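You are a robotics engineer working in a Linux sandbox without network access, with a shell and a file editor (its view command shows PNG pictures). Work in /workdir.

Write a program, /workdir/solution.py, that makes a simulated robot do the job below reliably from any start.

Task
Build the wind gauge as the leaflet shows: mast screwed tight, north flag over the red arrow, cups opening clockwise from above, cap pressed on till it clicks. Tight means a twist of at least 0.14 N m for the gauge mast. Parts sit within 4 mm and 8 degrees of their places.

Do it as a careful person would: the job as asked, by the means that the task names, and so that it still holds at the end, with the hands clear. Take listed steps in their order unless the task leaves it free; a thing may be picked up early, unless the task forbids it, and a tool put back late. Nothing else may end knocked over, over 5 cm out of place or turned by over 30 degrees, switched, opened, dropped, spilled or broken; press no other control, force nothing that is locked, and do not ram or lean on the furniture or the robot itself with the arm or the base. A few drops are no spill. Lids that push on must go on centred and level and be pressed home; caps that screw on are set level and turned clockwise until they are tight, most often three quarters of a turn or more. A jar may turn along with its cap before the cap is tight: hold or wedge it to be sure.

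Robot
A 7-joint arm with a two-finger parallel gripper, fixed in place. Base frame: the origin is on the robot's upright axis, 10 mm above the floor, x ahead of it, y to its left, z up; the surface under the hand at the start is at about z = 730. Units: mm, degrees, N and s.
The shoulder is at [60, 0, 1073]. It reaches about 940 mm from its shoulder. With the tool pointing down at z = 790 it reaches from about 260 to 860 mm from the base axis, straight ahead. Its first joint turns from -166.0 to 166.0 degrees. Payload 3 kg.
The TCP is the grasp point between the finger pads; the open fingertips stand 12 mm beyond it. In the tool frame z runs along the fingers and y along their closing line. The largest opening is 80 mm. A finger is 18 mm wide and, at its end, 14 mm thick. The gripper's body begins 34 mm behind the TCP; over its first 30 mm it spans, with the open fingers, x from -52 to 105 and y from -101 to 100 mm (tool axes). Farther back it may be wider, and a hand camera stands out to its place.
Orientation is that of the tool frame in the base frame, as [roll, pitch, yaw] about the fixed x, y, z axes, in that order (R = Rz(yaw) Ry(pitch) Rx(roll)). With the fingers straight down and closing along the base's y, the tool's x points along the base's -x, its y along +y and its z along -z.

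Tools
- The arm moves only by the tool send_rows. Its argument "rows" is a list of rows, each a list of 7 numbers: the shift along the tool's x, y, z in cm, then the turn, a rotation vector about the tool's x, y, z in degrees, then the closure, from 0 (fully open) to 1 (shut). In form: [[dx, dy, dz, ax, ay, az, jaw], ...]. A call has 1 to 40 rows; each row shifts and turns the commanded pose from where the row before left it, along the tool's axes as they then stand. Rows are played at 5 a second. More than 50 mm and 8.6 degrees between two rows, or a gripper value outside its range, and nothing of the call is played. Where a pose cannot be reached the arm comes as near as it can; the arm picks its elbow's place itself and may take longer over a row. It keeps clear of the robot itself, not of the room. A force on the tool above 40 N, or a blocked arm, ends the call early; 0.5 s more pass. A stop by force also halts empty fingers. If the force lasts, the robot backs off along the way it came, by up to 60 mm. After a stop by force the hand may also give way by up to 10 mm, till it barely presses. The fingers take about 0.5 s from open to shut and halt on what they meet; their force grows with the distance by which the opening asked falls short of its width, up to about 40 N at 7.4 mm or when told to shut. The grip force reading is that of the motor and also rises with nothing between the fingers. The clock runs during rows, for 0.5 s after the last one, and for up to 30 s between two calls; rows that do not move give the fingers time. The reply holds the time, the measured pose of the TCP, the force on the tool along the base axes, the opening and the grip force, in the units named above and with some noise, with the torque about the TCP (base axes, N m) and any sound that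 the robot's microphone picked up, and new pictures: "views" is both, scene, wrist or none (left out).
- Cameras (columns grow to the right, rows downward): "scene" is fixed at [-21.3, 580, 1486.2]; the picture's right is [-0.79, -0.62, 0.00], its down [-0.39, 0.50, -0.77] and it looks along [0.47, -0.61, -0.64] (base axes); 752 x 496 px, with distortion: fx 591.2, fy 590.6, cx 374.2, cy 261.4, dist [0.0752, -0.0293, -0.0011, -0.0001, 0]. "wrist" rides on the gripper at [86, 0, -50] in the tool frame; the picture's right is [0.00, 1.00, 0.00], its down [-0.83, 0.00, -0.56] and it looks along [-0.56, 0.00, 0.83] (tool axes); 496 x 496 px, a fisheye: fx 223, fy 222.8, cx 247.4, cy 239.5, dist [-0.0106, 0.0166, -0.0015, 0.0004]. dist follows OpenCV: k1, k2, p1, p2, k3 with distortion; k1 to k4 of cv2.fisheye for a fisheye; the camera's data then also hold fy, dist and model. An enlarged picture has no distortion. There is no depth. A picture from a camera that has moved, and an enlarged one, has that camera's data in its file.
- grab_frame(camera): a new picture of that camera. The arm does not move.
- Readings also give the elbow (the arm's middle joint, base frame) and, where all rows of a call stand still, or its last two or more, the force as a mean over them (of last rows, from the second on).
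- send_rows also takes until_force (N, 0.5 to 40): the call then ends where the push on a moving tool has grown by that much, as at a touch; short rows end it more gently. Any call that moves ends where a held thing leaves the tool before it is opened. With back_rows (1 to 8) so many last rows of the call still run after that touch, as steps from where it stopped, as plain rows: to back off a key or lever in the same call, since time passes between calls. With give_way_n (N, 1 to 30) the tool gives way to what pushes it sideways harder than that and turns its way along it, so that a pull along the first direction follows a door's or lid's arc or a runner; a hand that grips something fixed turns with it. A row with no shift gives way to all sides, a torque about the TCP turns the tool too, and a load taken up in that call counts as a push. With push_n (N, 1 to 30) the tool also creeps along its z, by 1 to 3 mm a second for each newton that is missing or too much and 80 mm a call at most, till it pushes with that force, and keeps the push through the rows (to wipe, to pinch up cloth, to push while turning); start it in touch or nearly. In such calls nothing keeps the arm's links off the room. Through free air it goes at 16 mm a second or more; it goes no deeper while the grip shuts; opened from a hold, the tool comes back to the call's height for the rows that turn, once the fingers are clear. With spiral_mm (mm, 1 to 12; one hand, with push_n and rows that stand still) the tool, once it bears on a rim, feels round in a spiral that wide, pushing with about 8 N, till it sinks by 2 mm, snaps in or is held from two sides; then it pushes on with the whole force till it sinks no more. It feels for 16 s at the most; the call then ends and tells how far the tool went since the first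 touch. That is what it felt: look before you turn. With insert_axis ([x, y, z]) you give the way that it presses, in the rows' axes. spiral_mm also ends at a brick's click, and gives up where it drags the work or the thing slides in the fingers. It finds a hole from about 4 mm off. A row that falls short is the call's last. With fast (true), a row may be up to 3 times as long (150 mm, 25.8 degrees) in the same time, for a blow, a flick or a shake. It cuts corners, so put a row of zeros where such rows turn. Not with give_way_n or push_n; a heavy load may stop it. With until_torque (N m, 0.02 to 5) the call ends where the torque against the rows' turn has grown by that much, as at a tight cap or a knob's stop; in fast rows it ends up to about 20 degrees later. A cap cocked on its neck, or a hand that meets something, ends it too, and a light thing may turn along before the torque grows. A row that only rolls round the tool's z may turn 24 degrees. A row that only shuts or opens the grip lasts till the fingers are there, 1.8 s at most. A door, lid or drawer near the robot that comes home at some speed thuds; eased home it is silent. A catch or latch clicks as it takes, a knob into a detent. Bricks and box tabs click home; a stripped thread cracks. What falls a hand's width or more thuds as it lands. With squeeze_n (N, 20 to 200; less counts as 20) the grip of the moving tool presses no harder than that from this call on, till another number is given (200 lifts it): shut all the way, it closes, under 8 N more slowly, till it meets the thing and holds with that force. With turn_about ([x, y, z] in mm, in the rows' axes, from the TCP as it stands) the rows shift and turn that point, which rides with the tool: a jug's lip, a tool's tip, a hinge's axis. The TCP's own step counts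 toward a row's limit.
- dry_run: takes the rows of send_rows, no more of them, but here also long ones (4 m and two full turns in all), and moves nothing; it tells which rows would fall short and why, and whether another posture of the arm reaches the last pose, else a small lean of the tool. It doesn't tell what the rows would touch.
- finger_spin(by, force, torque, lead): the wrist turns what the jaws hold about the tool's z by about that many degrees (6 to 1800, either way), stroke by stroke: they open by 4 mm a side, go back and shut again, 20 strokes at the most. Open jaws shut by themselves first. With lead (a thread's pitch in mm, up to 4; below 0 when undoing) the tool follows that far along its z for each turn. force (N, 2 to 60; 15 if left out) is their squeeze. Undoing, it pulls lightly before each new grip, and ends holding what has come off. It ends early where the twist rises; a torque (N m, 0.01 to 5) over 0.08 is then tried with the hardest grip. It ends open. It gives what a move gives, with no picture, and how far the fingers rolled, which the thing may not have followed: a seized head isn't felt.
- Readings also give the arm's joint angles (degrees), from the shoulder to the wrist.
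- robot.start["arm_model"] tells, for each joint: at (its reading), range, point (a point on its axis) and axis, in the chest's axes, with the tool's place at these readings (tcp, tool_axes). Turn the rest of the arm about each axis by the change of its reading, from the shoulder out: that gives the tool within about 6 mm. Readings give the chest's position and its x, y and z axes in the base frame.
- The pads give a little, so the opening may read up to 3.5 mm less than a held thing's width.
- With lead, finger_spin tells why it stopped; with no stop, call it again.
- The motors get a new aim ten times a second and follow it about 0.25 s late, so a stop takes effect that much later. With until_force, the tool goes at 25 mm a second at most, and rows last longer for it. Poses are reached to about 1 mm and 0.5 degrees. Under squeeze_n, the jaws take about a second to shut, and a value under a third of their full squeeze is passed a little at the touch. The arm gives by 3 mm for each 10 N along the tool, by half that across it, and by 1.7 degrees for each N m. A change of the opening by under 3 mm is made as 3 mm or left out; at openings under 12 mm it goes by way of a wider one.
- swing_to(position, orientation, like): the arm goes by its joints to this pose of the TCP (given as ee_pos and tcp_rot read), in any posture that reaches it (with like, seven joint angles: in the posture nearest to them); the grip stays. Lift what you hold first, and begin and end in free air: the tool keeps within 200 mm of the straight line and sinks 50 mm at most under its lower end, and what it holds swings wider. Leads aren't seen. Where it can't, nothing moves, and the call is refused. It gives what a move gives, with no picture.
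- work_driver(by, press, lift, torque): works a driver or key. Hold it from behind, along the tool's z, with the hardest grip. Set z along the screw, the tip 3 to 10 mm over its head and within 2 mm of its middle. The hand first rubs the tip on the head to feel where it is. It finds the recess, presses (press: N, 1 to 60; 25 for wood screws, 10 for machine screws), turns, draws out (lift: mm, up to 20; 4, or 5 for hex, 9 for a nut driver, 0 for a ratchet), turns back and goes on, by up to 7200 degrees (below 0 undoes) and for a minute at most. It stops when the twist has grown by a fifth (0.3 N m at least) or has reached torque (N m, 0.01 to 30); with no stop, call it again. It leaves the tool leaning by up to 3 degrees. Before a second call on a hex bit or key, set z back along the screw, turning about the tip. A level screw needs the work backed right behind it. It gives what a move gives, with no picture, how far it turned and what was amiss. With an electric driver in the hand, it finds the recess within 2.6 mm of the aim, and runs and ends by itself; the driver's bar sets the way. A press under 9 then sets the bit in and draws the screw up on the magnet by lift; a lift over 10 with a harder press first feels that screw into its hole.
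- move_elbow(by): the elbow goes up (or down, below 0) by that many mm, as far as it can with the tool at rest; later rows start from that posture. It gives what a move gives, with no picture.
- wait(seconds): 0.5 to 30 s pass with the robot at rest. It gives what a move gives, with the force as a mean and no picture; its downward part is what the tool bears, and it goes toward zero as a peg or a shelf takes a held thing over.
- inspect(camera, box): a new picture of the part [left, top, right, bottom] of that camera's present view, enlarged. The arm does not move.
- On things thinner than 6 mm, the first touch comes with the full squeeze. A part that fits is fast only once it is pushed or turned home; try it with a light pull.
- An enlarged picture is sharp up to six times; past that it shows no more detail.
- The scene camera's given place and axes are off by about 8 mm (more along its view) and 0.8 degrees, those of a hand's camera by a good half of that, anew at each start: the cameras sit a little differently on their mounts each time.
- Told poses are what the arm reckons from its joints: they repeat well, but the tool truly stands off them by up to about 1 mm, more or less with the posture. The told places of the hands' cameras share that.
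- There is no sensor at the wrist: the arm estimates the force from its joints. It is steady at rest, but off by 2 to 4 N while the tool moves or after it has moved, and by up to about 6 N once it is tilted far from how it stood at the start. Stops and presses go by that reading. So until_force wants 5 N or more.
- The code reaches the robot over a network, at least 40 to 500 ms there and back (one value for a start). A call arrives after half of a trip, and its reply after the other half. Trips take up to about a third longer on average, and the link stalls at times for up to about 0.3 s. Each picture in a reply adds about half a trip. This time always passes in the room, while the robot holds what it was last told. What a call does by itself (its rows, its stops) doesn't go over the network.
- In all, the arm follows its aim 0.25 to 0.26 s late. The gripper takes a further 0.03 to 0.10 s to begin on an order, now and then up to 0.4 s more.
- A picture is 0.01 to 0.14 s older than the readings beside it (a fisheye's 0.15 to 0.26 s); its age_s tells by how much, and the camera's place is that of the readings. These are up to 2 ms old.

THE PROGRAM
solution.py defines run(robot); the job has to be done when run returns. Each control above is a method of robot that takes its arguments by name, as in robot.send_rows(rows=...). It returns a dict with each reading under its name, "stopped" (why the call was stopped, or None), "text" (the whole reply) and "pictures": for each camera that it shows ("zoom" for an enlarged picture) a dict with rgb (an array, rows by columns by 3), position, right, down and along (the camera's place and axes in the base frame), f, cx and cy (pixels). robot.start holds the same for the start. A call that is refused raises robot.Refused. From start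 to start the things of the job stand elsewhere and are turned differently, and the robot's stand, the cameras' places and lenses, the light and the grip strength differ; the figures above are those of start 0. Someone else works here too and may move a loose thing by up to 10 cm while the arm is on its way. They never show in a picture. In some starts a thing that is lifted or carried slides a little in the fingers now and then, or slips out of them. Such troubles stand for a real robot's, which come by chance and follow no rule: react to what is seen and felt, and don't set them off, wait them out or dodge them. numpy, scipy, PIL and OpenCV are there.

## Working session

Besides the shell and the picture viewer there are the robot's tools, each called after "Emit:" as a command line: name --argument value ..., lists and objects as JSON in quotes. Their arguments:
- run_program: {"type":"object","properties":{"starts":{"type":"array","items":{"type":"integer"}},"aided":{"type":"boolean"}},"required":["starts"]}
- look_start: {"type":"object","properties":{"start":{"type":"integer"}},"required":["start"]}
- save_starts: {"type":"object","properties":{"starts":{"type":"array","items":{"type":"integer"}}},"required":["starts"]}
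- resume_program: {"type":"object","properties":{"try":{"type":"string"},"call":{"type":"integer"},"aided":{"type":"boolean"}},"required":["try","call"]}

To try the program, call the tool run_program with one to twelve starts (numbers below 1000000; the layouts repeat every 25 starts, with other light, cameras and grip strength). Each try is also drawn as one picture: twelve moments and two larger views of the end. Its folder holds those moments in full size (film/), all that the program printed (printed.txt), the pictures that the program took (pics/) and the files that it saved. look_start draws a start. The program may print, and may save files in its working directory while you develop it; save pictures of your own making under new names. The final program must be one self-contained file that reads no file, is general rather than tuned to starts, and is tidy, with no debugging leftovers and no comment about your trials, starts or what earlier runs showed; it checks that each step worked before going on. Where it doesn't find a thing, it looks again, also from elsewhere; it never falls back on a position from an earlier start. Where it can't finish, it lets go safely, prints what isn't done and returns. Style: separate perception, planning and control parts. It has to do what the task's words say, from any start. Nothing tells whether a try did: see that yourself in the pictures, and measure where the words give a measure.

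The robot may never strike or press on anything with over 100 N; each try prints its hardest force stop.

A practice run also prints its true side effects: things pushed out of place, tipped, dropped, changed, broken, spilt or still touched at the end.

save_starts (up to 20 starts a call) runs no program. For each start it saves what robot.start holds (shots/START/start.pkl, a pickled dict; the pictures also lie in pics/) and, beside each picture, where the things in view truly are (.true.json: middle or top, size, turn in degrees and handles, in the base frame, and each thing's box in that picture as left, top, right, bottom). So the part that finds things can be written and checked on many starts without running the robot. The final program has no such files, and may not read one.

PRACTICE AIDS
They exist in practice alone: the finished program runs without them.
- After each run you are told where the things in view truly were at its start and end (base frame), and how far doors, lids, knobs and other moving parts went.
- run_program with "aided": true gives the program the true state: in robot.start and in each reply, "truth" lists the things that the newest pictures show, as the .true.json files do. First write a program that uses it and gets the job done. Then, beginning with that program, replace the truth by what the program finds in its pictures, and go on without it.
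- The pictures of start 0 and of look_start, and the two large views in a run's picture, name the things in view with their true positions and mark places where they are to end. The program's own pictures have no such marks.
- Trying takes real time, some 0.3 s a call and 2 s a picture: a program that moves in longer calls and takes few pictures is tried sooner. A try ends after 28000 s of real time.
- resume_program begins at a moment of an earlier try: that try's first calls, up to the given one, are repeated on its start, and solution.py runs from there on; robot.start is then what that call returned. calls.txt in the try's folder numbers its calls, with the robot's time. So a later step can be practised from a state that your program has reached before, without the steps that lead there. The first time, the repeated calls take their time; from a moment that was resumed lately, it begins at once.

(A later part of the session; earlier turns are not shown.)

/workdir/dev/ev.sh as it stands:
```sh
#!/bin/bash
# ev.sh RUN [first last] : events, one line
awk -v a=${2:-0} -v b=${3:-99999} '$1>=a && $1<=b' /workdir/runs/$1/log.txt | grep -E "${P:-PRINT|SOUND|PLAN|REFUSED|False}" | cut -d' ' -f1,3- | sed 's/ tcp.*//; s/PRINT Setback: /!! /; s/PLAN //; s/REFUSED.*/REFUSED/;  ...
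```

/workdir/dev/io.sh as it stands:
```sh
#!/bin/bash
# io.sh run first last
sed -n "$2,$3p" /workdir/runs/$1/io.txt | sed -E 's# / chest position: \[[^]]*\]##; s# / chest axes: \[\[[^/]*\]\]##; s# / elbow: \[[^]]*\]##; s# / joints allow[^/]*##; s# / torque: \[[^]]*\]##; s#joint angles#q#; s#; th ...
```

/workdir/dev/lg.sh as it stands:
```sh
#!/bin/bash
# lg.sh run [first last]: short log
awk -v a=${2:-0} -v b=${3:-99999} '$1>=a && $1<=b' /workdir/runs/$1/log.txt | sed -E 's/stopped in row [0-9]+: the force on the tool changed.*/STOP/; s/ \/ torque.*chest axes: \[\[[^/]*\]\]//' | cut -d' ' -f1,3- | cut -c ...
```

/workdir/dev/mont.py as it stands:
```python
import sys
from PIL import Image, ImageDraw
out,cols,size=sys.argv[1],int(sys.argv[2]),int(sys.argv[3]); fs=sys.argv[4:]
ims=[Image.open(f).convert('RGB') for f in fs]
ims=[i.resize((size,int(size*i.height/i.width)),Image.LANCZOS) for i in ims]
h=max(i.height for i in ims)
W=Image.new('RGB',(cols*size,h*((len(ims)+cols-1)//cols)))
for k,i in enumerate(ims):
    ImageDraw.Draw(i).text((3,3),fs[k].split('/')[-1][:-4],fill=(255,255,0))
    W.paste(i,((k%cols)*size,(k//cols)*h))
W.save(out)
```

```bash
cd /workdir && cd runs/026_start46/ov && python3 ../../../dev/mont.py /workdir/pics/a.png 3 430 005_0.jpg 005_1.jpg 006_0.jpg 007_0.jpg 007_1.jpg 008_0.jpg; cd /workdir; cat src/42_world.py; cat src/52_scout.py
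```

```text
# =============================================================================
# Planning: what is where, and how near the hand comes to it
# =============================================================================

def tapered(*levels):
    """A solid from rectangles (z, xs, ys)."""
    return Solid([(x, y, z) for z, xs, ys in levels for x in xs for y in ys])


@functools.lru_cache(maxsize=None)
def hand_shape(opening):
    """The hand in the tool frame. All but the fingers are a few mm too large, to keep them farther from things."""
    h = opening / 2
    finger = [tapered((12, span(18), (h, h + 14)), (-6, span(18), (h, h + 15))),
              tapered((-6, span(18), (h + 3, h + 15)), (-23, span(21), (h + 10, h + 27)), (-36, span(21), (h + 10, h + 27)))]
    body = tapered((-33, span(35), span(204)), (-41, span(45), span(210)), (-100, span(68), span(210)), (-128, span(68), span(210)))
    camera = box((64, 109), span(50), (-93, -30))
    bracket = tapered((-87, (25, 30), span(40)), (-100, (25, 85), span(40)), (-66, (80, 85), span(40)))
    connector = box((-54, -20), span(38), (-88, -45))
    wrist = lathe([(50, -108), (54, -250)], sides=12)
    pilot = box((-70, 70), (20, 92), (-155, -109))
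    return Shape(finger + [piece.moved(turn("z", 180)) for piece in finger] + [body, camera, bracket, connector, wrist, pilot])


@functools.lru_cache(maxsize=None)
def hand_outline(opening):
    """What the wrist camera sees of the hand: the fingers and the body."""
    return Shape(hand_shape(opening).solids[:5])


def ring(radius, y):
    return [(x, y, z) for x, z, _ in circle(radius, 0, 12)]


# The arm's links about the wrist's bend, whose axis is y; z runs along the forearm or along the tool.
FOREARM = Shape([Solid(circle(56, -265, 12) + circle(56, -210, 12) + ring(50, 40) + ring(48, 110) + ring(35, 130)),
                 lathe([(60, -384), (56, -265)], sides=12)])
WRIST = Shape([Solid(ring(49, -45) + ring(49, 45) + [(x + 88, y, z) for x, y, z in circle(45, -82, 12) + circle(45, 51, 12)])])


@dataclass(eq=False)
class Part:
    """One of the kit's parts. Its pose is None while it is held or lost; it is mounted once it is where it belongs."""
    kind: Kind
    pose: np.ndarray = None
    mounted: bool = False
    seat: object = None

    @property
    def middle(self):
        return apply(self.pose, self.kind.shape.middle)


@dataclass(eq=False)
class Seat:
    """A place on a carrier, into which a part slides from above by depth.

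    It may be let go at any of the drops above the place, and stands proud of it until it is fastened.
    """
    carrier: Part
    place: np.ndarray
    depth: float
    drops: tuple = (0,)
    proud: float = 0.0

    @property
    def pose(self):
        return self.carrier.pose @ self.place

    def misfit(self, part):
        """How far the part is from the place: sideways, upward, and in degrees. Parts that spin on the mast may point any way."""
        T = inverse(self.pose) @ part.pose
        if part.kind in SPINNERS or not part.kind.period:
            angle = angle_between(T[:3, 2], UP)
        else:
            angle = min(gap(T, twin)[1] for twin in part.kind.twins())
        return np.array([np.linalg.norm(T[:2, 3]), T[2, 3], angle])

    def aligned(self, part):
        """Of the part's poses that look alike, the one that is nearest to the place."""
        return min((part.pose @ twin for twin in part.kind.twins()), key=lambda T: gap(T, self.pose)[1])

    def holds(self, part, loosely=False):
        sideways, upward, angle = self.misfit(part)
        return sideways < 3.5 and -3.5 < upward < 3 + loosely * self.proud and angle < 7


def slot(carrier, angle=0.0, reach=0.0):
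    return Seat(carrier, turn("z", angle) @ shift(reach, 0, ARM_HEIGHT), TENON)


class World:
    """What is known of the bench. The tray's frame is where the base first stood."""

    def __init__(self, tray):
        self.base = Part(BASE, mounted=True)
        self.holders = [Part(HOLDER, mounted=True) for _ in HOLDERS]
        self.parts = [Part(kind) for kind in KINDS]
        self.leaflet = None
        self.lay_out(tray)

    def lay_out(self, tray):
        self.tray = self.base.pose = tray
        for holder, T in zip(self.holders, HOLDERS):
            holder.pose = tray @ T

    def part(self, kind):
        return next(part for part in self.parts if part.kind is kind)

    def loose_parts(self):
        return [part for part in self.parts if not part.mounted and part.pose is not None]

    def move(self, part, T):
        """Notes a part's new pose, and with it those of the parts that it carries."""
        for other in self.parts:
            if other.seat and other.seat.carrier is part and other.pose is not None:
                self.move(other, T @ inverse(part.pose) @ other.pose)
        part.pose = T

    @contextlib.contextmanager
    def supposing(self, *lifted):
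        """For the time of a plan, the world without these parts; all poses are put back afterwards."""
        poses = [part.pose for part in self.parts]
        for part in lifted:
            part.pose = None
        try:
            yield
        finally:
            for part, T in zip(self.parts, poses):
                part.pose = T

    def bodies(self, without=()):
        """The shape and pose of everything on the tray."""
        parts = [part for part in (self.base, *self.holders, *self.parts) if part.pose is not None and part not in without]
        return [(shape, self.tray @ T) for shape, T in FITTINGS] + [(part.kind.shape, part.pose) for part in parts]

    def obstacles(self, without=(), cluttered=False):
        leaflet = self.tray @ LEAFLET_NEAREST if self.leaflet is None else self.leaflet
        blocks = [block.moved(self.tray) for block in GROUND + KEEP_OUT + [CLUTTER] * cluttered]
        blocks += [BASE.shape.solids[0].moved(self.base.pose), LEAFLET_BULK.solids[0].moved(leaflet)]
        clouds = [apply(T, shape.cloud) for shape, T in self.bodies(without)]
        return Obstacles(Shape(blocks), clouds + [apply(leaflet, LEAFLET_BULK.edge)])


class Obstacles:
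    """Large convex blocks, and clouds of points for the small things."""

    def __init__(self, blocks, clouds):
        self.blocks, self.clouds = blocks, clouds
        self.lows = np.array([cloud.min(axis=0) for cloud in clouds])
        self.highs = np.array([cloud.max(axis=0) for cloud in clouds])

    def points_within(self, low, high):
        near = np.flatnonzero(np.all((self.lows < high) & (self.highs > low), axis=1))
        return np.concatenate([self.clouds[k] for k in near]) if len(near) else np.zeros((0, 3))

    def clearance(self, shape, T, enough):
        """How far the shape at this pose stays from everything, up to enough."""
        corners = apply(T, shape.corners)
        least = min(enough, self.blocks.distance(corners).min())
        points = self.points_within(corners.min(axis=0) - enough, corners.max(axis=0) + enough)
        local = T[:3, :3].T @ (points - T[:3, 3]).T
        near = np.all((local > shape.low[:, None] - enough) & (local < shape.high[:, None] + enough), axis=0)
        return min(least, shape.distance(local[:, near].T).min()) if near.any() else least


# =============================================================================
# Control: looking for things
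# =============================================================================

BENCH_LEVEL = 745.0
SPOT_SPACING = 50


def grid_of_spots(half_length, half_width):
    return np.array([(x, y, 0) for x in range(-half_length, half_length + 1, SPOT_SPACING)
                     for y in range(-half_width, half_width + 1, SPOT_SPACING)])


def find_base(arm, cameras, kinematics):
    """The base's rough pose, from the scene camera or else from the wrist camera swept over the bench."""
    def views():
        yield cameras.scene()
        start = arm.joints
        for swing in (0, 30, 60, -30):
            posture = start + (swing, 0, 0, -15, 0, 15, 0)
            arm.swing(kinematics.tool_at(posture), posture)
            arm.settle()
            yield cameras.wrist(apply(arm.tool, (-50, 0, 330)), 300)
            yield cameras.scene()

    for view in views():
        fits = search(BASE, [view], red_spots(view, BENCH_LEVEL), 55)
        if fits and fits[0][0] > 0.45:
            return upright(fits[0][1])
    raise Setback("the base is nowhere to be seen")


class Scout:
    """Moves the wrist camera about and keeps the world up to date."""

    def __init__(self, mover, cameras):
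        self.mover, self.cameras = mover, cameras
        self.arm, self.router, self.world = mover.arm, mover.router, mover.router.world
        self.mistaken = []

    def picture(self, point, radius, without=()):
        """A view from where the hand is, in which the hand and the other known things are accounted for."""
        view = self.cameras.wrist(point, radius)
        view.blockers.append((hand_outline(round(self.arm.opening)), self.arm.tool))
        for shape, T in self.world.bodies(without):
            view.account_for(shape, T)
        return view

    def sights(self, point, pitch, bearing=0.0, loose=False):
        """Lines of sight near the one that leans by pitch, toward a bearing counted from the arm's; with their costs."""
        outward = heading(point - self.router.kinematics.shoulder)

        def sight(lean, way):
            return (turn("z", outward + way) @ turn("y", -lean))[:3, 2] * -1

        wanted = sight(pitch, bearing)
        others = [sight(lean, way) for lean in range(12, 65, 12) for way in range(0, 360, 30)]
        return [(s, angle_between(s, wanted) / 12) for s in [wanted] + others if loose or angle_between(s, wanted) < 35]

    def look(self, point, radius, distance, sights, without=()):
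        """A view of the ball about the point along one of the sights, or None if the arm reaches none."""
        self.mover.withdraw()
        for farther in (1, 1.2):
            postures = self.router.viewpoints(point, distance * farther, sights, self.cameras.mount, self.arm.joints, self.mover.load)
            for posture in itertools.islice(postures, 4):
                with contextlib.suppress(NoWay):
                    self.mover.travel(posture)
                    self.arm.settle()
                    return self.picture(point, radius, without)
        return None

    def views_of(self, part, T, pitch, radius, count, without=()):
        """Views of a part at this pose from well apart, in which little hides it."""
        shape = part.kind.shape
        point, marks = apply(T, shape.middle), apply(T, thinned(shape.skin, 30))
        others = [(other, inverse(P)) for other, P in self.world.bodies((part,))
                  if np.linalg.norm((apply(P, other.middle) - point)[:2]) < 250 and apply(P, other.corners)[:, 2].max() > point[2] + 8]

        def hidden_share(sight):
            hidden = [other.hides(apply(back, point - 300 * sight), apply(back, marks)) for other, back in others]
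            return np.any(hidden, axis=0).mean()

        sights = [(s, abs(angle_between(s, -UP) - pitch) / 15 + 5 * hidden_share(s)) for s, _ in self.sights(point, pitch, loose=True)]
        views = []
        for _ in range(count):
            view = self.look(point, radius, 290, sorted(sights, key=lambda s: s[1])[:36], (part, *without))
            if view is not None:
                views.append(view)
                sights = [(s, cost) for s, cost in sights if angle_between(s, point - view.eye) > 27]
        return views

    def measure_base(self):
        """Finds the base's exact pose and, with it, how the wrist camera truly sits."""
        point = apply(self.world.tray, (0, 0, 30))
        view = self.look(point, 150, 400, self.sights(point, 20))
        fits = search(BASE, [self._bare(view)], [self.world.tray[:3, 3]], 70) if view else []
        if not fits or fits[0][0] < LIKELY:
            raise Setback("the base is not where the first look showed it")
        self.world.lay_out(upright(fits[0][1]))
        point = apply(self.world.tray, (0, 0, 30))
        views = [self.look(point, 92, 300, self.sights(point, pitch, bearing))
                 for pitch, bearing in ((45, 0), (42, 70), (25, 140), (25, -140), (42, -70))]
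        views = [self._bare(view) for view in views if view]
        result = calibrate(views, self.world.tray)
        if result is None:
            raise Setback("the views of the base don't agree")
        self.cameras.error = result[0]
        self.world.lay_out(result[1])
        for view in views: view.camera = view.told @ result[0]  # dev
        show("base", views, BASE.shape, self.world.tray, to_vector(self.cameras.error))  # dev

    @staticmethod
    def _bare(view):
        """The view with only the hand accounted for."""
        del view.blockers[1:]
        return view

    def measure_leaflet(self):
        point = apply(self.world.tray, (0, 260, 100))
        view = self.look(point, 300, 480, self.sights(point, 45))
        self.world.leaflet = view and locate_leaflet(view, self.world.tray)
        show("leaflet", [view], LEAFLET.shape, self.world.leaflet)  # dev

    def _likelihood(self, part):
        """A function that tells how likely a pose is for the part.

        The part has to be on the bench, in nothing else and not where it was sought in vain.
        It is seldom far off the tray, and it seldom hovers or stands on edge with nothing to prop it.
        """
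        shape, others = part.kind.shape, self.world.bodies((part,))
        barred = [spot for kind, spot in self.mistaken if kind is part.kind]
        barred += [apply(P, shape.middle) for other, P in others if other is shape]

        def likelihood(T):
            points, middle = apply(T, thinned(shape.skin, 100)), apply(T, shape.middle)
            lowest = apply(T, shape.corners)[:, 2].min() - self.world.tray[2, 3]
            gaps = np.array([other.distance(apply(inverse(P), points)) for other, P in others])
            possible = (TABLE_LEVEL - 12 < lowest < MAST_TOP and np.mean(gaps < -1.5, axis=1).max() < 0.3
                        and all(np.linalg.norm(spot - middle) > 15 for spot in barred))
            is_odd = gaps.min() > 3 and (lowest > 8 or part.kind.has_tenon and abs(T[2, 1]) < 0.4)
            off_tray = GROUND[0].distance(apply(inverse(self.world.tray), [middle]) * (1, 1, 0))[0]
            return possible * (0.65 if is_odd else 1) * np.clip(1.1 - off_tray / 400, 0.75, 1)

        return likelihood

    def _take_stock(self, parts, views, spots):
        """Finds the parts in wide views, one after the other; returns those whose places are in doubt."""
        last_poses = [[] if part.pose is None else [part.pose] for part in parts]
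        for part in parts:
            part.pose = part.seat = None
        for view in views if self.world.leaflet is not None else ():
            view.account_for(LEAFLET.shape, self.world.leaflet)
        doubtful = []
        for part, last in zip(parts, last_poses):
            guesses = homes(part.kind, self.world.tray) + last
            score, T = locate(part.kind, views, guesses, spots, 0.72 * SPOT_SPACING, self._likelihood(part))
            log("stock", part.kind.name, round(score, 2), T)  # dev
            if score > LIKELY:
                part.pose = T
                for view in views:
                    view.account_for(part.kind.shape, T)
            if score < CERTAIN + 0.04:
                doubtful.append(part)
        show_all("stock", views, self.world)  # dev
        return doubtful

    def survey(self, pitch=0):
        """Looks over the whole bench for all the loose parts; returns those whose places are in doubt."""
        loose = [part for part in self.world.parts if not part.mounted and part is not self.mover.part]
        points = apply(self.world.tray, [(x, -25, 10) for x in range(-380, 381, 190)])
        views = [self.look(point, 235, 430, self.sights(point, pitch), loose) for point in points[::-1]]
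        spots = apply(self.world.tray, grid_of_spots(580, 225))
        return self._take_stock(loose, [view for view in views if view], spots)

    def look_around(self, point):
        """Looks for the loose parts near a point, and for those that are lost."""
        loose = [part for part in self.world.parts if not part.mounted and part is not self.mover.part
                 and (part.pose is None or np.linalg.norm((part.middle - point)[:2]) < 130)]
        point = np.r_[point[:2], self.world.tray[2, 3]]
        view = self.look(point, 190, 400, self.sights(point, 0), loose)
        if view:
            self._take_stock(loose, [view], point + grid_of_spots(125, 125))

    def examine(self, part):
        """Measures a loose part from near by; tells whether it is where it was thought to be."""
        views = self.views_of(part, part.pose, 25, max(70, part.kind.shape.radius + 20), 2)
        spot = np.r_[part.middle[:2], self.world.tray[2, 3]]
        score, T = locate(part.kind, views, [part.pose], [spot], 30, self._likelihood(part))
        show("examine " + part.kind.name, views, part.kind.shape, T, score)  # dev
        part.pose = T if score > SURE - 0.08 else None
        return part.pose is not None

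    def measure(self, part, least=LIKELY, pitch=40):
        """Measures a part that sits in a seat or carries one; tells whether it is there."""
        kind = part.kind
        views = self.views_of(part, part.pose, pitch, max(45, kind.shape.radius + 15), 2)
        if part.seat:
            score, T = locate_seated(kind, part.pose, views, np.r_[-3, 3:part.seat.depth:3])
        else:
            score, T = locate_standing(kind, part.pose, views)
        if not kind.period:
            T = T @ turn("z", heading((inverse(T) @ part.pose)[:3, 0]))
        show("measure " + kind.name, views, kind.shape, T, score, to_vector(inverse(part.pose) @ T))  # dev
        if score > least:
            self.world.move(part, T)
        return score > least

    def measure_carrier(self, carrier):
        """Measures a carrier; where it isn't clearly seen, the base may have been moved with all that is on it."""
        if self.measure(carrier, SURE - 0.05):
            return
        base = self.world.base
        views = self.views_of(base, base.pose, 35, 190, 2, [part for part in self.world.parts if part.seat])
        fits = search(BASE, views, [base.pose[:3, 3]], 110)
        if fits and fits[0][0] > LIKELY and np.any(np.greater(gap(fits[0][1], base.pose), (8, 4))):
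            self.world.move(base, upright(fits[0][1]))
        self.measure(base)
        if not self.measure(carrier, pitch=28):
            raise Setback(f"the {carrier.kind.name} is not where it was")

    def is_seated(self, part):
        """Whether a part sits in its seat. A look that says no is checked from elsewhere."""
        expected = part.pose
        for pitch in (40, 58):
            self.world.move(part, expected)
            if self.measure(part, pitch=pitch) and part.seat.holds(part, loosely=True):
                return True
        return False

    def sight_from_above(self, part, point):
        """Corrects a part's pose by a look at the point where the hand is about to take it."""
        shape = part.kind.shape
        self.arm.settle()
        view = self.picture(point, min(shape.radius + 25, 60), (part,))
        score, T = locate_below(part.kind, part.pose, view)
        show("hover " + part.kind.name, [view], shape, T, score, to_vector(inverse(part.pose) @ T))  # dev
        if score < LIKELY - 0.05:
            raise Setback(f"the {part.kind.name} is no longer where it lay")
        part.pose = T

    def sight_carrier(self, carrier, view):
        """Corrects a carrier's pose by the view from the hand's place over its seat."""
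        kind = carrier.kind
        freedom = (0.5, 0.5, 0.2, 1, 1, 3) if kind in SPINNERS else (0.6, 0.6, 0.2, 0.01, 0.01, 0.3)

        def fitted(yaw):
            T = fit_pose(kind.shape, carrier.pose @ turn("z", yaw), views, (2.5, 1.5, 0.8, 0.5), freedom, pose(carrier.pose[:3, 3]))
            return support(kind.shape, T, views), T

        views = [view] + ([self.picture(carrier.pose[:3, 3], kind.shape.radius + 5)] if kind in SPINNERS else [])
        for view in views:
            view.blockers = [(other, T) for other, T in view.blockers if T is not carrier.pose]
            view.blockers.append((self.mover.part.kind.shape, self.arm.tool @ self.mover.held))
        score, T = fitted(0)
        if score < SURE and kind in SPINNERS:
            other = max((fitted(wrap(yaw, kind.period)) for yaw in range(0, kind.period, 3)), key=lambda fit: fit[0])
            score, T = other if other[0] > score + 0.08 else (score, T)
        show("carrier " + kind.name, views, kind.shape, T, score, to_vector(inverse(carrier.pose) @ T))  # dev
        if score > LIKELY:
            self.world.move(carrier, T)

    def pin_down(self, part):
        """Makes sure of a part's pose. One that has left its seat unseen is sought there again the next time."""
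        seat = part.seat
        if seat:
            self.measure_carrier(seat.carrier)
            if self.is_seated(part):
                return
        part.seat = None
        if not self._track_down(part):
            part.seat, part.pose = seat, seat and seat.pose
            raise Setback(f"the {part.kind.name} is nowhere to be seen")

    def _track_down(self, part):
        """Looks ever more widely for a loose part; tells whether it is found."""
        last = None if part.pose is None else part.middle
        if last is not None and self.examine(part):
            return True
        searches = [functools.partial(self.look_around, last)] * (last is not None)
        for widen in searches + [self.survey, functools.partial(self.survey, 30)]:
            widen()
            if part.pose is not None:
                spot = part.middle
                if self.examine(part):
                    return True
                self.mistaken = [*self.mistaken[-8:], (part.kind, spot)]
        return False
```

View /workdir/pics/a.png

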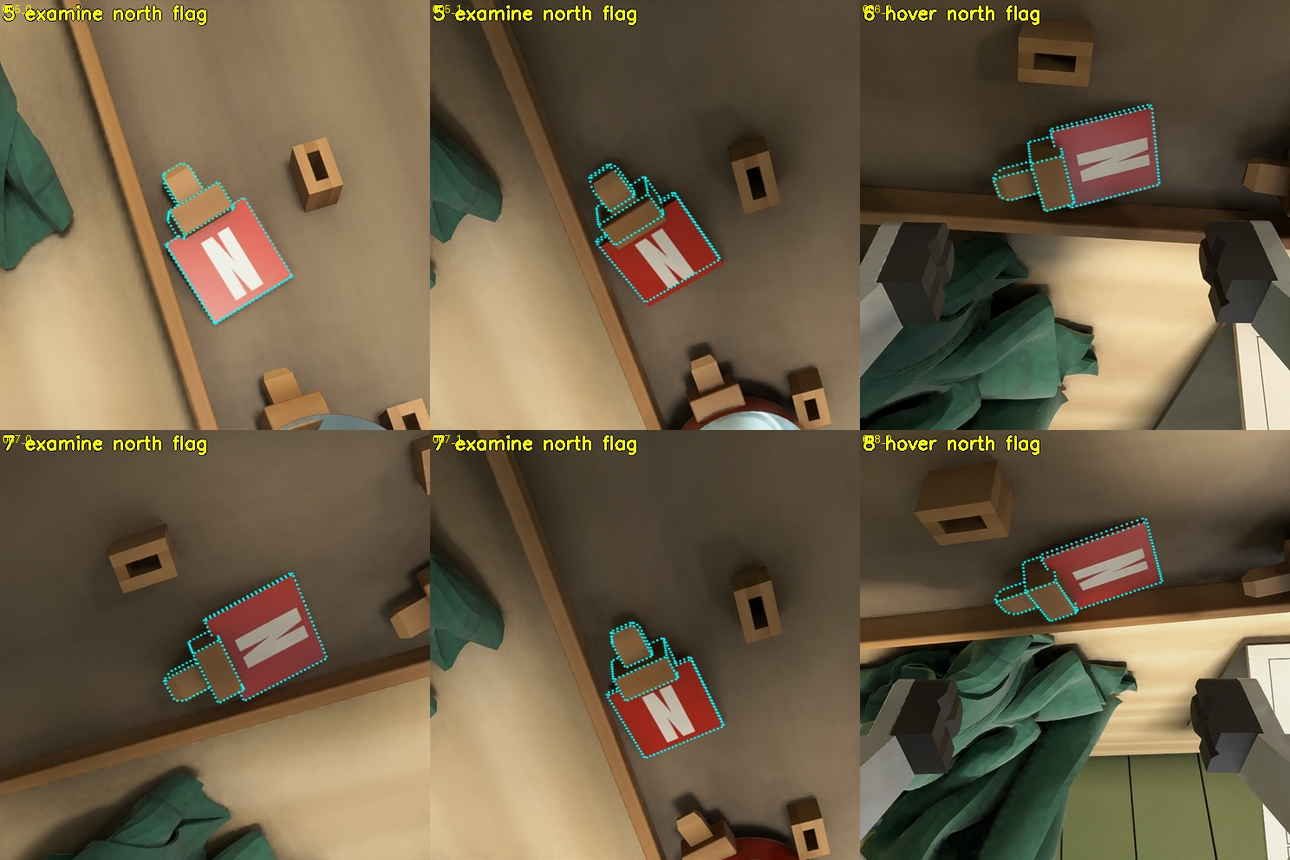

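```bash
cd /workdir && dev/ev.sh 026_start34 1100; dev/ev.sh 026_start38; sed -n '/^def refine/,/^def /p;/^def support/,/^def /p' src/32_search.py
```

```text
1131 bearing -> mast h4 c3.1 +39>+40;1184 boom -> mast h0 c2.5 -25>-24;1236 pointer -> boom h0 c0.7 +0>+0;1288 tail -> boom h0 c0.7 +0>+4;1339 sleeve -> mast h8 c1.2 +0>+0;1390 rotor -> mast h1 c1.4 +0>+0;1451 cup -> rotor h7 c1.5 -10>+80;1505 cup -> rotor h7 c2.1 +35>-54;1587 cup -> rotor h8 c1.5 -10>+82;1640 mast cap -> mast h10 c1.8 +5>+4;1661 SOUND ['heard: thud'];1661 !! a swing was stopped.;1685 !! the hand has no way to take the mast cap.;1712 mast cap -> mast h0 c1.8 +5>+5;1804 !! the mast cap doesn't find its way in.;1819 mast cap -> mast h8 c1.6 +0>+0;1908 !! the mast cap doesn't find its way in.;1923 mast cap -> mast h2 c1.8 +5>+4;2011 !! the mast cap doesn't find its way in.;2026 mast cap -> mast h2 c2.5 +5>+4;2114 !! the mast cap doesn't find its way in.;2129 mast cap -> mast h2 c2.5 +5>+4;2141 !! the mast cap is no longer where it lay.;2160 !! the hand has no way to take the mast cap.;2214 PRINT Not done: mast cap.;
43 cross -> base h1 c1.2 +0>+0;91 mast -> base h0 c1.3 +0>+0;198 south flag -> park h3 c11.9 +14>+14;223 south flag -> cross h0 c6.0 -20>+79;277 south flag -> holder h1 c0.8 -5>-4;327 north flag -> park h2 c7.2 +15>-2;352 north flag -> cross h0 c3.8 +45>-54;400 west flag -> park h2 c8.2 +0>+0;426 west flag -> cross h0 c5.4 -20>+79;487 west flag -> cross h1 c0.8 -5>-4;539 east flag -> park h2 c5.4 +5>+5;563 east flag -> cross h0 c2.7 -20>+79;636 south flag -> cross h1 c1.0 -5>-4;686 bearing -> mast h7 c3.7 +40>+40;759 boom -> mast h0 c2.7 +55>+55;774 !! the boom has not come up with the hand.;784 boom -> mast h1 c2.7 -15>-14;796 !! the boom is no longer where it lay.;812 boom -> mast h1 c2.7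 -15>-14;865 pointer -> boom h0 c0.9 +0>+0;918 tail -> boom h0 c0.7 +0>+3;1017 !! the tail doesn't find its way in.;1032 tail -> boom h0 c3.3 -15>+12;1049 !! the tail can't be brought to its place in this grip.;1063 tail -> boom h0 c3.2 -20>+7;1080 !! the tail can't be brought to its place in this grip.;1101 tail -> boom h1 c7.3 +55>-41;1120 SOUND ['heard: thud, thud'];1120 !! a swing was stopped.;1138 tail -> park h1 c12.3 +20>+19;1163 tail -> boom h1 c7.9 +45>-52;1210 tail -> boom h0 c2.7 +0>+0;1221 !! the tail is no longer where it lay.;1235 tail -> boom h1 c3.6 +25>+25;1289 sleeve -> mast h5 c1.4 +14>+15;1343 rotor -> mast h1 c1.3 +0>+0;1431 !! the rotor doesn't find its way in.;1446 rotor -> mast h1 c1.3 +0>+0;1495 cup -> rotor h6 c1.5 -10>+80;1548 cup -> rotor h8 c1.4 -5>+83;1649 !! the cup doesn't find its way in.;1664 cup -> rotor h9 c1.7 +15>-79;1717 cup -> rotor h7 c2.7 +50>-40;1779 mast cap -> mast h4 c1.4 +5>+4;1827 SOUND ['heard: snap'];1904 FINAL pointer False [0.5 0.5 0.5];1964 !! the hand has no way to take the pointer.;1992 pointer -> park R c6.5 +51>+51;1993 !! the arm has no way to a pose.;2004 !! the hand has no way to take the pointer.;2086 !! the pointer is nowhere to be seen.;2496 PRINT Not done: pointer.;
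def support(shape, T, views):
    """How well the views bear out the pose, from 0 to 1."""
    return edge_support(shape, T, views) * min(1.0, 0.2 + 1.25 * paint_support(shape, T, views))


def resting_turns(kind, unusual):
def refine(shape, T, views, reaches=(3.5, 2.5, 1.5, 1.0, 0.7)):
    """The fitted pose near T and its support."""
    views = showing(views, apply(T, shape.middle))[:3]
    T = fit_pose(shape, T, views, reaches, (20, 20, 5, 6, 6, 30))
    return support(shape, T, views), T


def ring_evidence(T, views):
```

```bash
cd /workdir && dev/io.sh 026_start34 1657 1663 | cut -c1-520; dev/lg.sh 026_start34 1640 1750; dev/ev.sh 026_start34 0 1100
```

```text
1657 wait {'seconds': 0.5} -> t: 2750.1 / ee_pos: [466.1, -76.1, 789.2] / tcp_rot: [-179.7, -5.1, 156.0] / force: [0.3, 0.1, -6.6] / mean force: [0.33, 0.06, -6.48] / opening: 17.1 / gripper_force: 33.3 / q: [-10.3, 16.1, -0.2, 149.3, 2.8, 19.6, 10.8]
1658 inspect {'camera': 'wrist', 'box': '[172 246 330 401]'} -> 2.43 times; it has an f, cx and cy of its own
1659 send_rows {'rows': (5, '[28.7 -6.1 -47.7 0 0 0]')} -> t: 2752.7 / ee_pos: [441.6, -72.1, 838.4] / tcp_rot: [-179.8, -5.3, 156.0] / force: [-0.7, -0.2, -5.3] / opening: 17.1 / gripper_force: 33.6 / q: [-10.1, 4.3, -0.6, 154.8, 2.5, 26.1, 10.9]
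1660 swing_to {'position': '[442.3 -72 888.5]', 'orientation': '[-179.8 -5.3 156.1]', 'like': '[-10.1 -4.5 -0.7 154.7 1.7 35.1 11.6]'} -> t: 2753.9 / ee_pos: [442.3, -72.2, 888.7] / tcp_rot: [-179.8, -5.4, 156.0] / force: [-0.1, 1.1, -6.1] / opening: 17.1 / gripper_force: 33.2 / q: [-10.1, -4.5, -0.8, 154.6, 1.6, 35.2, 11.7]
1661 swing_to {'position': '[536.1 -61.8 1128.6]', 'orientation': '[179.7 -5.1 170.7]', 'like': '[-7 -10.7 -0.5 121.1 0.4 74.8 1.7]'} -> t: 2755.2 / ee_pos: [486.3, -71.5, 950.9] / tcp_rot: [179.7, -4.6, 160.5] / force: [-2.9, 0.0, -4.7] / opening: 0.0 / gripper_force: 26.1 / q: [-9.2, -6.6, -0.6, 145.1, 1.4, 46.1, 8.7] / heard: thud / stopped: the held thing left the tool
1662 send_rows {'rows': (1, '[0 0 0 0 0 0]'), 'squeeze_n': 200.0} -> t: 2756.1 / ee_pos: [486.0, -72.5, 948.1] / tcp_rot: [179.8, -4.9, 160.4] / force: [-1.0, 0.0, -4.3] / mean force: [-1.17, -0.04, -4.4] / opening: 0.0 / gripper_force: 26.0 / q: [-9.3, -6.4, -0.7, 145.2, 1.4, 46.0, 8.7]
1663 send_rows {'rows': (1, '[0 0 0 0 0 0]'), 'squeeze_n': 200.0} -> t: 2757.1 / ee_pos: [486.0, -72.5, 948.0] / tcp_rot: [179.8, -4.9, 160.4] / force: [-1.1, -0.2, -4.5] / mean force: [-1.1, -0.14, -4.49] / opening: 26.1 / gripper_force: 0.1 / q: [-9.3, -6.4, -0.7, 145.2, 1.4, 46.0, 8.7]
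1640 #275 examine mast cap 0.92
1640 PLAN mast cap -> gauge mast h10 c1.8 +5>+4 tcp[0.2 -0.1 14.4]
1646 #276 measure gauge mast 0.61 [-0.1 -0.4 0.1 -0.1 0 -0]
1652 #277 hover mast cap 0.84 [0.1 0.6 0.1 -0 0 0]
1655 shut 17.10 18 [-0.1 0.5 0.4 0.3 0.1 0]
1658 #278 held mast cap 0.70 [0 -0.5 0 0 0 -0] 17.10
1661 SOUND ['heard: thud']
1661 PRINT Setback: a swing was stopped.
1670 #279 examine mast cap 0.00
1674 stock mast cap 0.87 [435 -51 745 -2 3 6]
1674 #280 stock
1682 #281 examine mast cap 0.65
1685 stock mast cap 0.86 [436 -50 771 -180 -10 0]
1685 #282 stock
1685 PRINT Setback: the hand has no way to take the mast cap.
1692 #283 examine mast cap 0.73
1695 stock mast cap 0.86 [436 -50 771 -180 -10 0]
1695 #284 stock
1695 PRINT Setback: the hand has no way to take the mast cap.
1702 #285 examine mast cap 0.71
1705 stock mast cap 0.84 [436 -50 774 -180 -2 0]
1705 #286 stock
1705 PRINT Setback: the hand has no way to take the mast cap.
1712 #287 examine mast cap 0.64
1712 PLAN mast cap -> gauge mast h0 c1.8 +5>+5 tcp[0.3 -0 18]
1718 #288 measure gauge mast 0.62 [0.1 -0.3 -0.1 -0.1 0 -0]
1724 #289 hover mast cap 0.74 [-0.4 0.6 -0 -0 -0 0]
1727 shut 17.10 18 [0 0.6 -0.3 0.1 -0.2 0.4]
1730 #290 held mast cap 0.54 [-0.1 -0.3 -0.1 0.2 -0 0] 17.10
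1737 #291 held mast cap 0.55 [-0.7 -0.3 0 0.4 3.8 -0.1] 17.10
1737 #292 carrier gauge mast 0.75 [-0.1 -0 -0 0 -0 0]
1740 align [-0.4 0.7 4] 0.50 [0.9 -0.8 -3.7]
1741 enter [0.1 0.8 3.9] [0.1 0.7 -3.1] STOP
1744 #293 held mast cap 0.60 [-0.1 -0.1 -0.1 0.1 -0 -0] 17.10
1744 #294 carrier gauge mast 0.77 [-0.1 0.1 0 -0 -0 -0]
1746 align [-0.2 0.2 3.9] 0.49 [-2.3 0.9 -1.5]
1747 enter [0.3 -0.4 3.9] [-0.6 1.5 -3.3] STOP
1750 #295 held mast cap 0.55 [0.1 -0 0.1 -0 -0 0] 17.10
1750 #296 carrier gauge mast 0.81 [0.1 -0.1 -0 0 0 0]
49 east flag -> park h0 c2.2 -5>-4;75 south flag -> park R c3.7 -3>-3;84 !! the south flag has not come up with the hand.;97 south flag -> park h0 c1.8 +0>+0;121 cross -> base h0 c1.2 +0>+0;169 mast -> base h11 c1.2 +0>+0;250 stroke False 18.90 [-1.7 -2.1 0.1] : 33.0 /  80.30;251 !! the hand can't turn the mast's foot.;329 south flag -> cross h0 c5.5 -20>+79;373 south flag -> holder h1 c0.8 -5>-5;422 north flag -> cross h0 c7.6 +35>-64;473 north flag -> cross h1 c0.8 -5>-5;522 west flag -> park h0 c5.2 +0>+1;537 !! the hand met something on its way in.;546 west flag -> cross h0 c6.0 +50>-49;613 west flag -> holder h1 c0.9 -5>-4;648 east flag -> cross h0 c6.9 +50>-50;690 east flag -> cross h1 c0.9 -5>-5;746 west flag -> cross h1 c0.9 -5>-5;825 south flag -> cross h1 c0.8 -5>-4;916 !! the south flag doesn't find its way in.;943 west flag -> holder h1 c0.9 -5>-5;978 south flag -> cross h0 c6.3 -20>+80;1021 south flag -> cross h0 c2.2 -40>-39;1083 west flag -> cross h1 c0.9 -5>-5;
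```

```bash
cd /workdir && cd runs/026_start34/ov && python3 ../../../dev/mont.py /workdir/pics/a.png 4 330 278_0.jpg 281_0.jpg 281_1.jpg 287_0.jpg 287_1.jpg 289_0.jpg 290_0.jpg 291_0.jpg; cd /workdir; dev/lg.sh 026_start38 918 960; dev/lg.sh 026_start38 1895 1965;  dev/lg.sh 026_start46 1370 1498
```

```text
918 #146 examine vane tail 0.87
918 PLAN vane tail -> vane boom h0 c0.7 +0>+3 tcp[10.8 -0 26]
924 #147 measure vane boom 0.90 [0.2 -0.1 0.2 0 -0.5 -0.3]
929 #148 hover vane tail 0.92 [0.8 1 0.1 -0.1 0 -0.1]
932 shut 1.50 1.60 [0.2 0.6 -0.1 -0.3 -0.3 -0.1]
935 #149 held vane tail 0.43 [-0 0.3 -0 -0.1 -0 -0] 1.50
940 #150 held vane tail 0.54 [-0.6 0.2 1.6 0.1 -11.1 0] 1.50
941 #151 carrier vane boom 0.31 [-0 0.1 0 -0.1 -0.3 0.6]
944 align [-0.2 0.4 3.1] 0.32 [1.3 0.1 0.3]
945 enter [0.1 1 -3.1] [0.6 1.1 3.4] STOP
948 #152 held vane tail 0.56 [0 -0.1 0 -0.4 -0 -0.2] 1.50
949 #153 carrier vane boom 0.21 [-0 -0.1 0 0.1 -0.1 0]
951 align [-0.2 -0.1 2.9] 0.56 [-0.1 -0.2 1.1]
952 enter [1.2 -0 -3.3] [0.3 0.5 2] STOP
955 #154 held vane tail 0.53 [-0 0.3 -0 0.3 0 0.1] 1.50
956 #155 carrier vane boom 0.23 [-0 -0.5 0 0.4 -0.1 -0.5]
958 align [0.1 -0.3 2.9] 0.35 [1.7 0.5 0.8]
959 enter [0.2 0.1 -3.2] [0.2 -0.3 3] STOP
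1898 #332 measure vane pointer 0.03 [-0.1 -0.8 -0.2 0.2 -0.1 0.1]
1904 #333 measure vane pointer 0.10 [-0.2 -0.6 0.6 0.1 -0 -0.1]
1904 FINAL vane pointer False [0.5 0.5 0.5]
1910 #334 measure three-armed rotor 0.81 [-0.1 -0.7 0 0.3 0.1 0.6]
1916 #335 measure wind cup 0.69 [-0.6 -1 0.3 1.2 -0.3 -0.4]
1916 FINAL wind cup True [0.4 0.5 0.2]
1922 #336 measure wind cup 0.75 [0.2 0.3 0.8 -0.5 0.2 1.3]
1922 FINAL wind cup True [0.2 0.8 0.3]
1928 #337 measure wind cup 0.62 [0 0.5 -0 -1.1 -0 -0.3]
1928 FINAL wind cup True [0.4 0.5 0.7]
1934 #338 measure vane boom 0.75 [0.1 0.2 -0.1 -0.2 -0.1 -0]
1940 #339 measure vane pointer 0.04 [0 -0.6 -0.1 0.1 0 0]
1946 #340 measure vane pointer 0.09 [-0.1 -0.6 0.6 0 -0 -0.1]
1952 #341 examine vane pointer 0.32
1955 stock vane pointer 0.65 [372 488 761 -3 -2 48]
1955 #342 stock
1961 #343 examine vane pointer 0.42
1964 stock vane pointer 0.72 [328 439 760 2 1 48]
1964 #344 stock
1964 PRINT Setback: the hand has no way to take the vane pointer.
1371 #220 measure vane pointer 0.83 [5.5 -1.2 0.5 -0.1 -0.2 0.1]
1377 #221 measure vane pointer 0.72 [8.8 -2.9 2.3 -0.2 -0.3 0.1]
1377 FINAL vane pointer False [8.6 1.5 0.5]
1384 #222 measure three-armed rotor 0.89 [1.7 0.5 0.3 0.7 0.5 0.5]
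1390 #223 measure wind cup 0.65 [-0.2 -0.9 0.5 0.8 -0.1 0.6]
1390 FINAL wind cup True [0.6 -0 0.3]
1396 #224 measure wind cup 0.73 [-0.1 0.1 -0.2 0.3 -0.1 -1.2]
1396 FINAL wind cup True [0.6 -0.2 1]
1402 #225 measure wind cup 0.64 [-0.4 0.1 -0.1 -0.4 -0.3 0.1]
1402 FINAL wind cup True [0.4 0.2 0.9]
1409 #226 measure vane boom 0.47 [-6.1 -0.2 0.4 -0.1 0.1 0.1]
1415 #227 measure vane pointer 0.86 [-7.9 -0.5 -0.3 0 -0.1 -0.3]
1415 MOUNTED vane pointer True [2.4 1.2 0.4]
1422 #228 measure base 0.65 [0.8 1.6 -0.1 0 -0 0]
1429 #229 measure compass cross 0.61 [0 -0.5 -0.7 -0.3 1 -0.7]
1436 #230 measure north flag 0.90 [-1.1 -0.4 1.6 0.6 -0.8 0.3]
1436 FINAL north flag True [0.7 2 2.2]
1443 #231 measure east flag 0.79 [0.8 -0.3 -0.2 0.2 0.3 0]
1443 FINAL east flag True [1.3 -0.7 0.4]
1449 #232 measure south flag 0.72 [3 2.2 0.1 0.1 -0.3 0.7]
1449 FINAL south flag True [2.5 0.2 0.6]
1456 #233 measure west flag 0.71 [-1.1 1.2 0.4 -0.6 -0.5 0]
1456 FINAL west flag True [0.3 -0.1 0.4]
1462 #234 measure vane boom 0.45 [-0.3 -0.4 -0.2 0.6 -1.3 -0.3]
1468 #235 measure vane tail 0.57 [0.3 -0.2 -1.1 0 0.8 -0.3]
1468 FINAL vane tail True [1.8 -2.1 1.4]
1474 #236 measure vane pointer 0.87 [-1.5 3.4 0.8 0.7 -0.3 0.5]
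1474 FINAL vane pointer True [1.4 2 0.9]
1480 #237 measure three-armed rotor 0.83 [-1.4 0.7 -0.1 -0.1 -0.7 -0.3]
1486 #238 measure wind cup 0.65 [-0 -0 0.7 0.5 -0.1 -0.1]
1486 FINAL wind cup True [0.6 0.7 0.2]
1492 #239 measure wind cup 0.76 [-0.2 0.6 0.1 -0.5 -0.1 0.1]
1492 FINAL wind cup True [0.6 -0.1 0.6]
1498 #240 measure wind cup 0.66 [0 0.2 -0.2 -0.2 0 0]
1498 FINAL wind cup True [0.5 -0 0.9]
1498 PRINT The wind gauge is built.
```

View /workdir/pics/a.png

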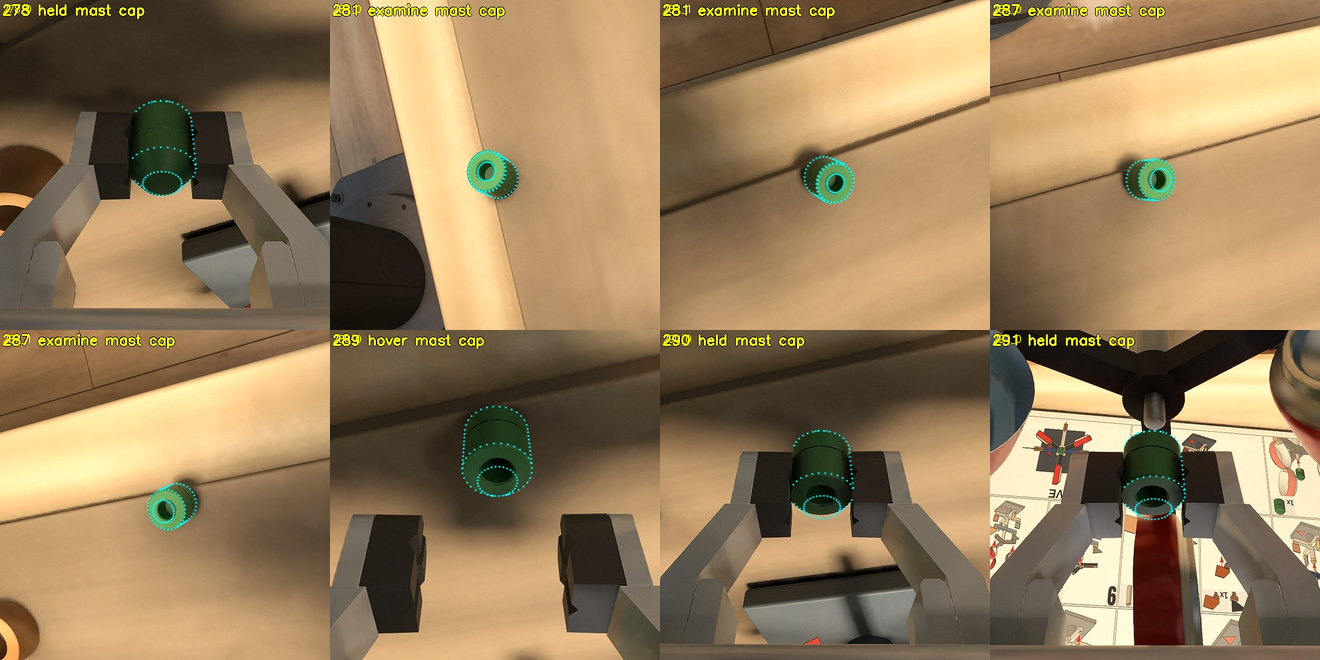

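```bash
cd /workdir && cd runs/026_start38/ov && python3 ../../../dev/mont.py /workdir/pics/a.png 3 430 148_0.jpg 149_0.jpg 150_0.jpg 151_0.jpg 151_1.jpg 152_0.jpg; cd /workdir; for s in 25 33 39 42 49 29 30 31 35; do echo -n "$s: "; P='PRINT|thud|REFUSED|False' dev/ev.sh 026_start$s; done
```

```text
25: 52 !! the jaws missed the east flag.;104 !! the east flag is nowhere to be seen.;190 SOUND ['heard: thud'];1529 PRINT The is built.;
33: 538 !! the hand met something on its way out.;611 !! the bearing has not come up with the hand.;941 !! the hand has no way to take the cup.;1424 PRINT The is built.;
39: 1035 !! the hand has no way to take the cup.;1412 PRINT The is built.;
42: 70 !! the west flag has not come up with the hand.;297 !! the fingers met something above the south flag.;1124 !! the fingers met something above the cup.;1449 PRINT The is built.;
49: 1090 REFUSED;1273 PRINT The is built.;
29: 1210 PRINT The is built.;
30: 1283 PRINT The is built.;
31: 1308 PRINT The is built.;
35: 1232 PRINT The is built.;
```

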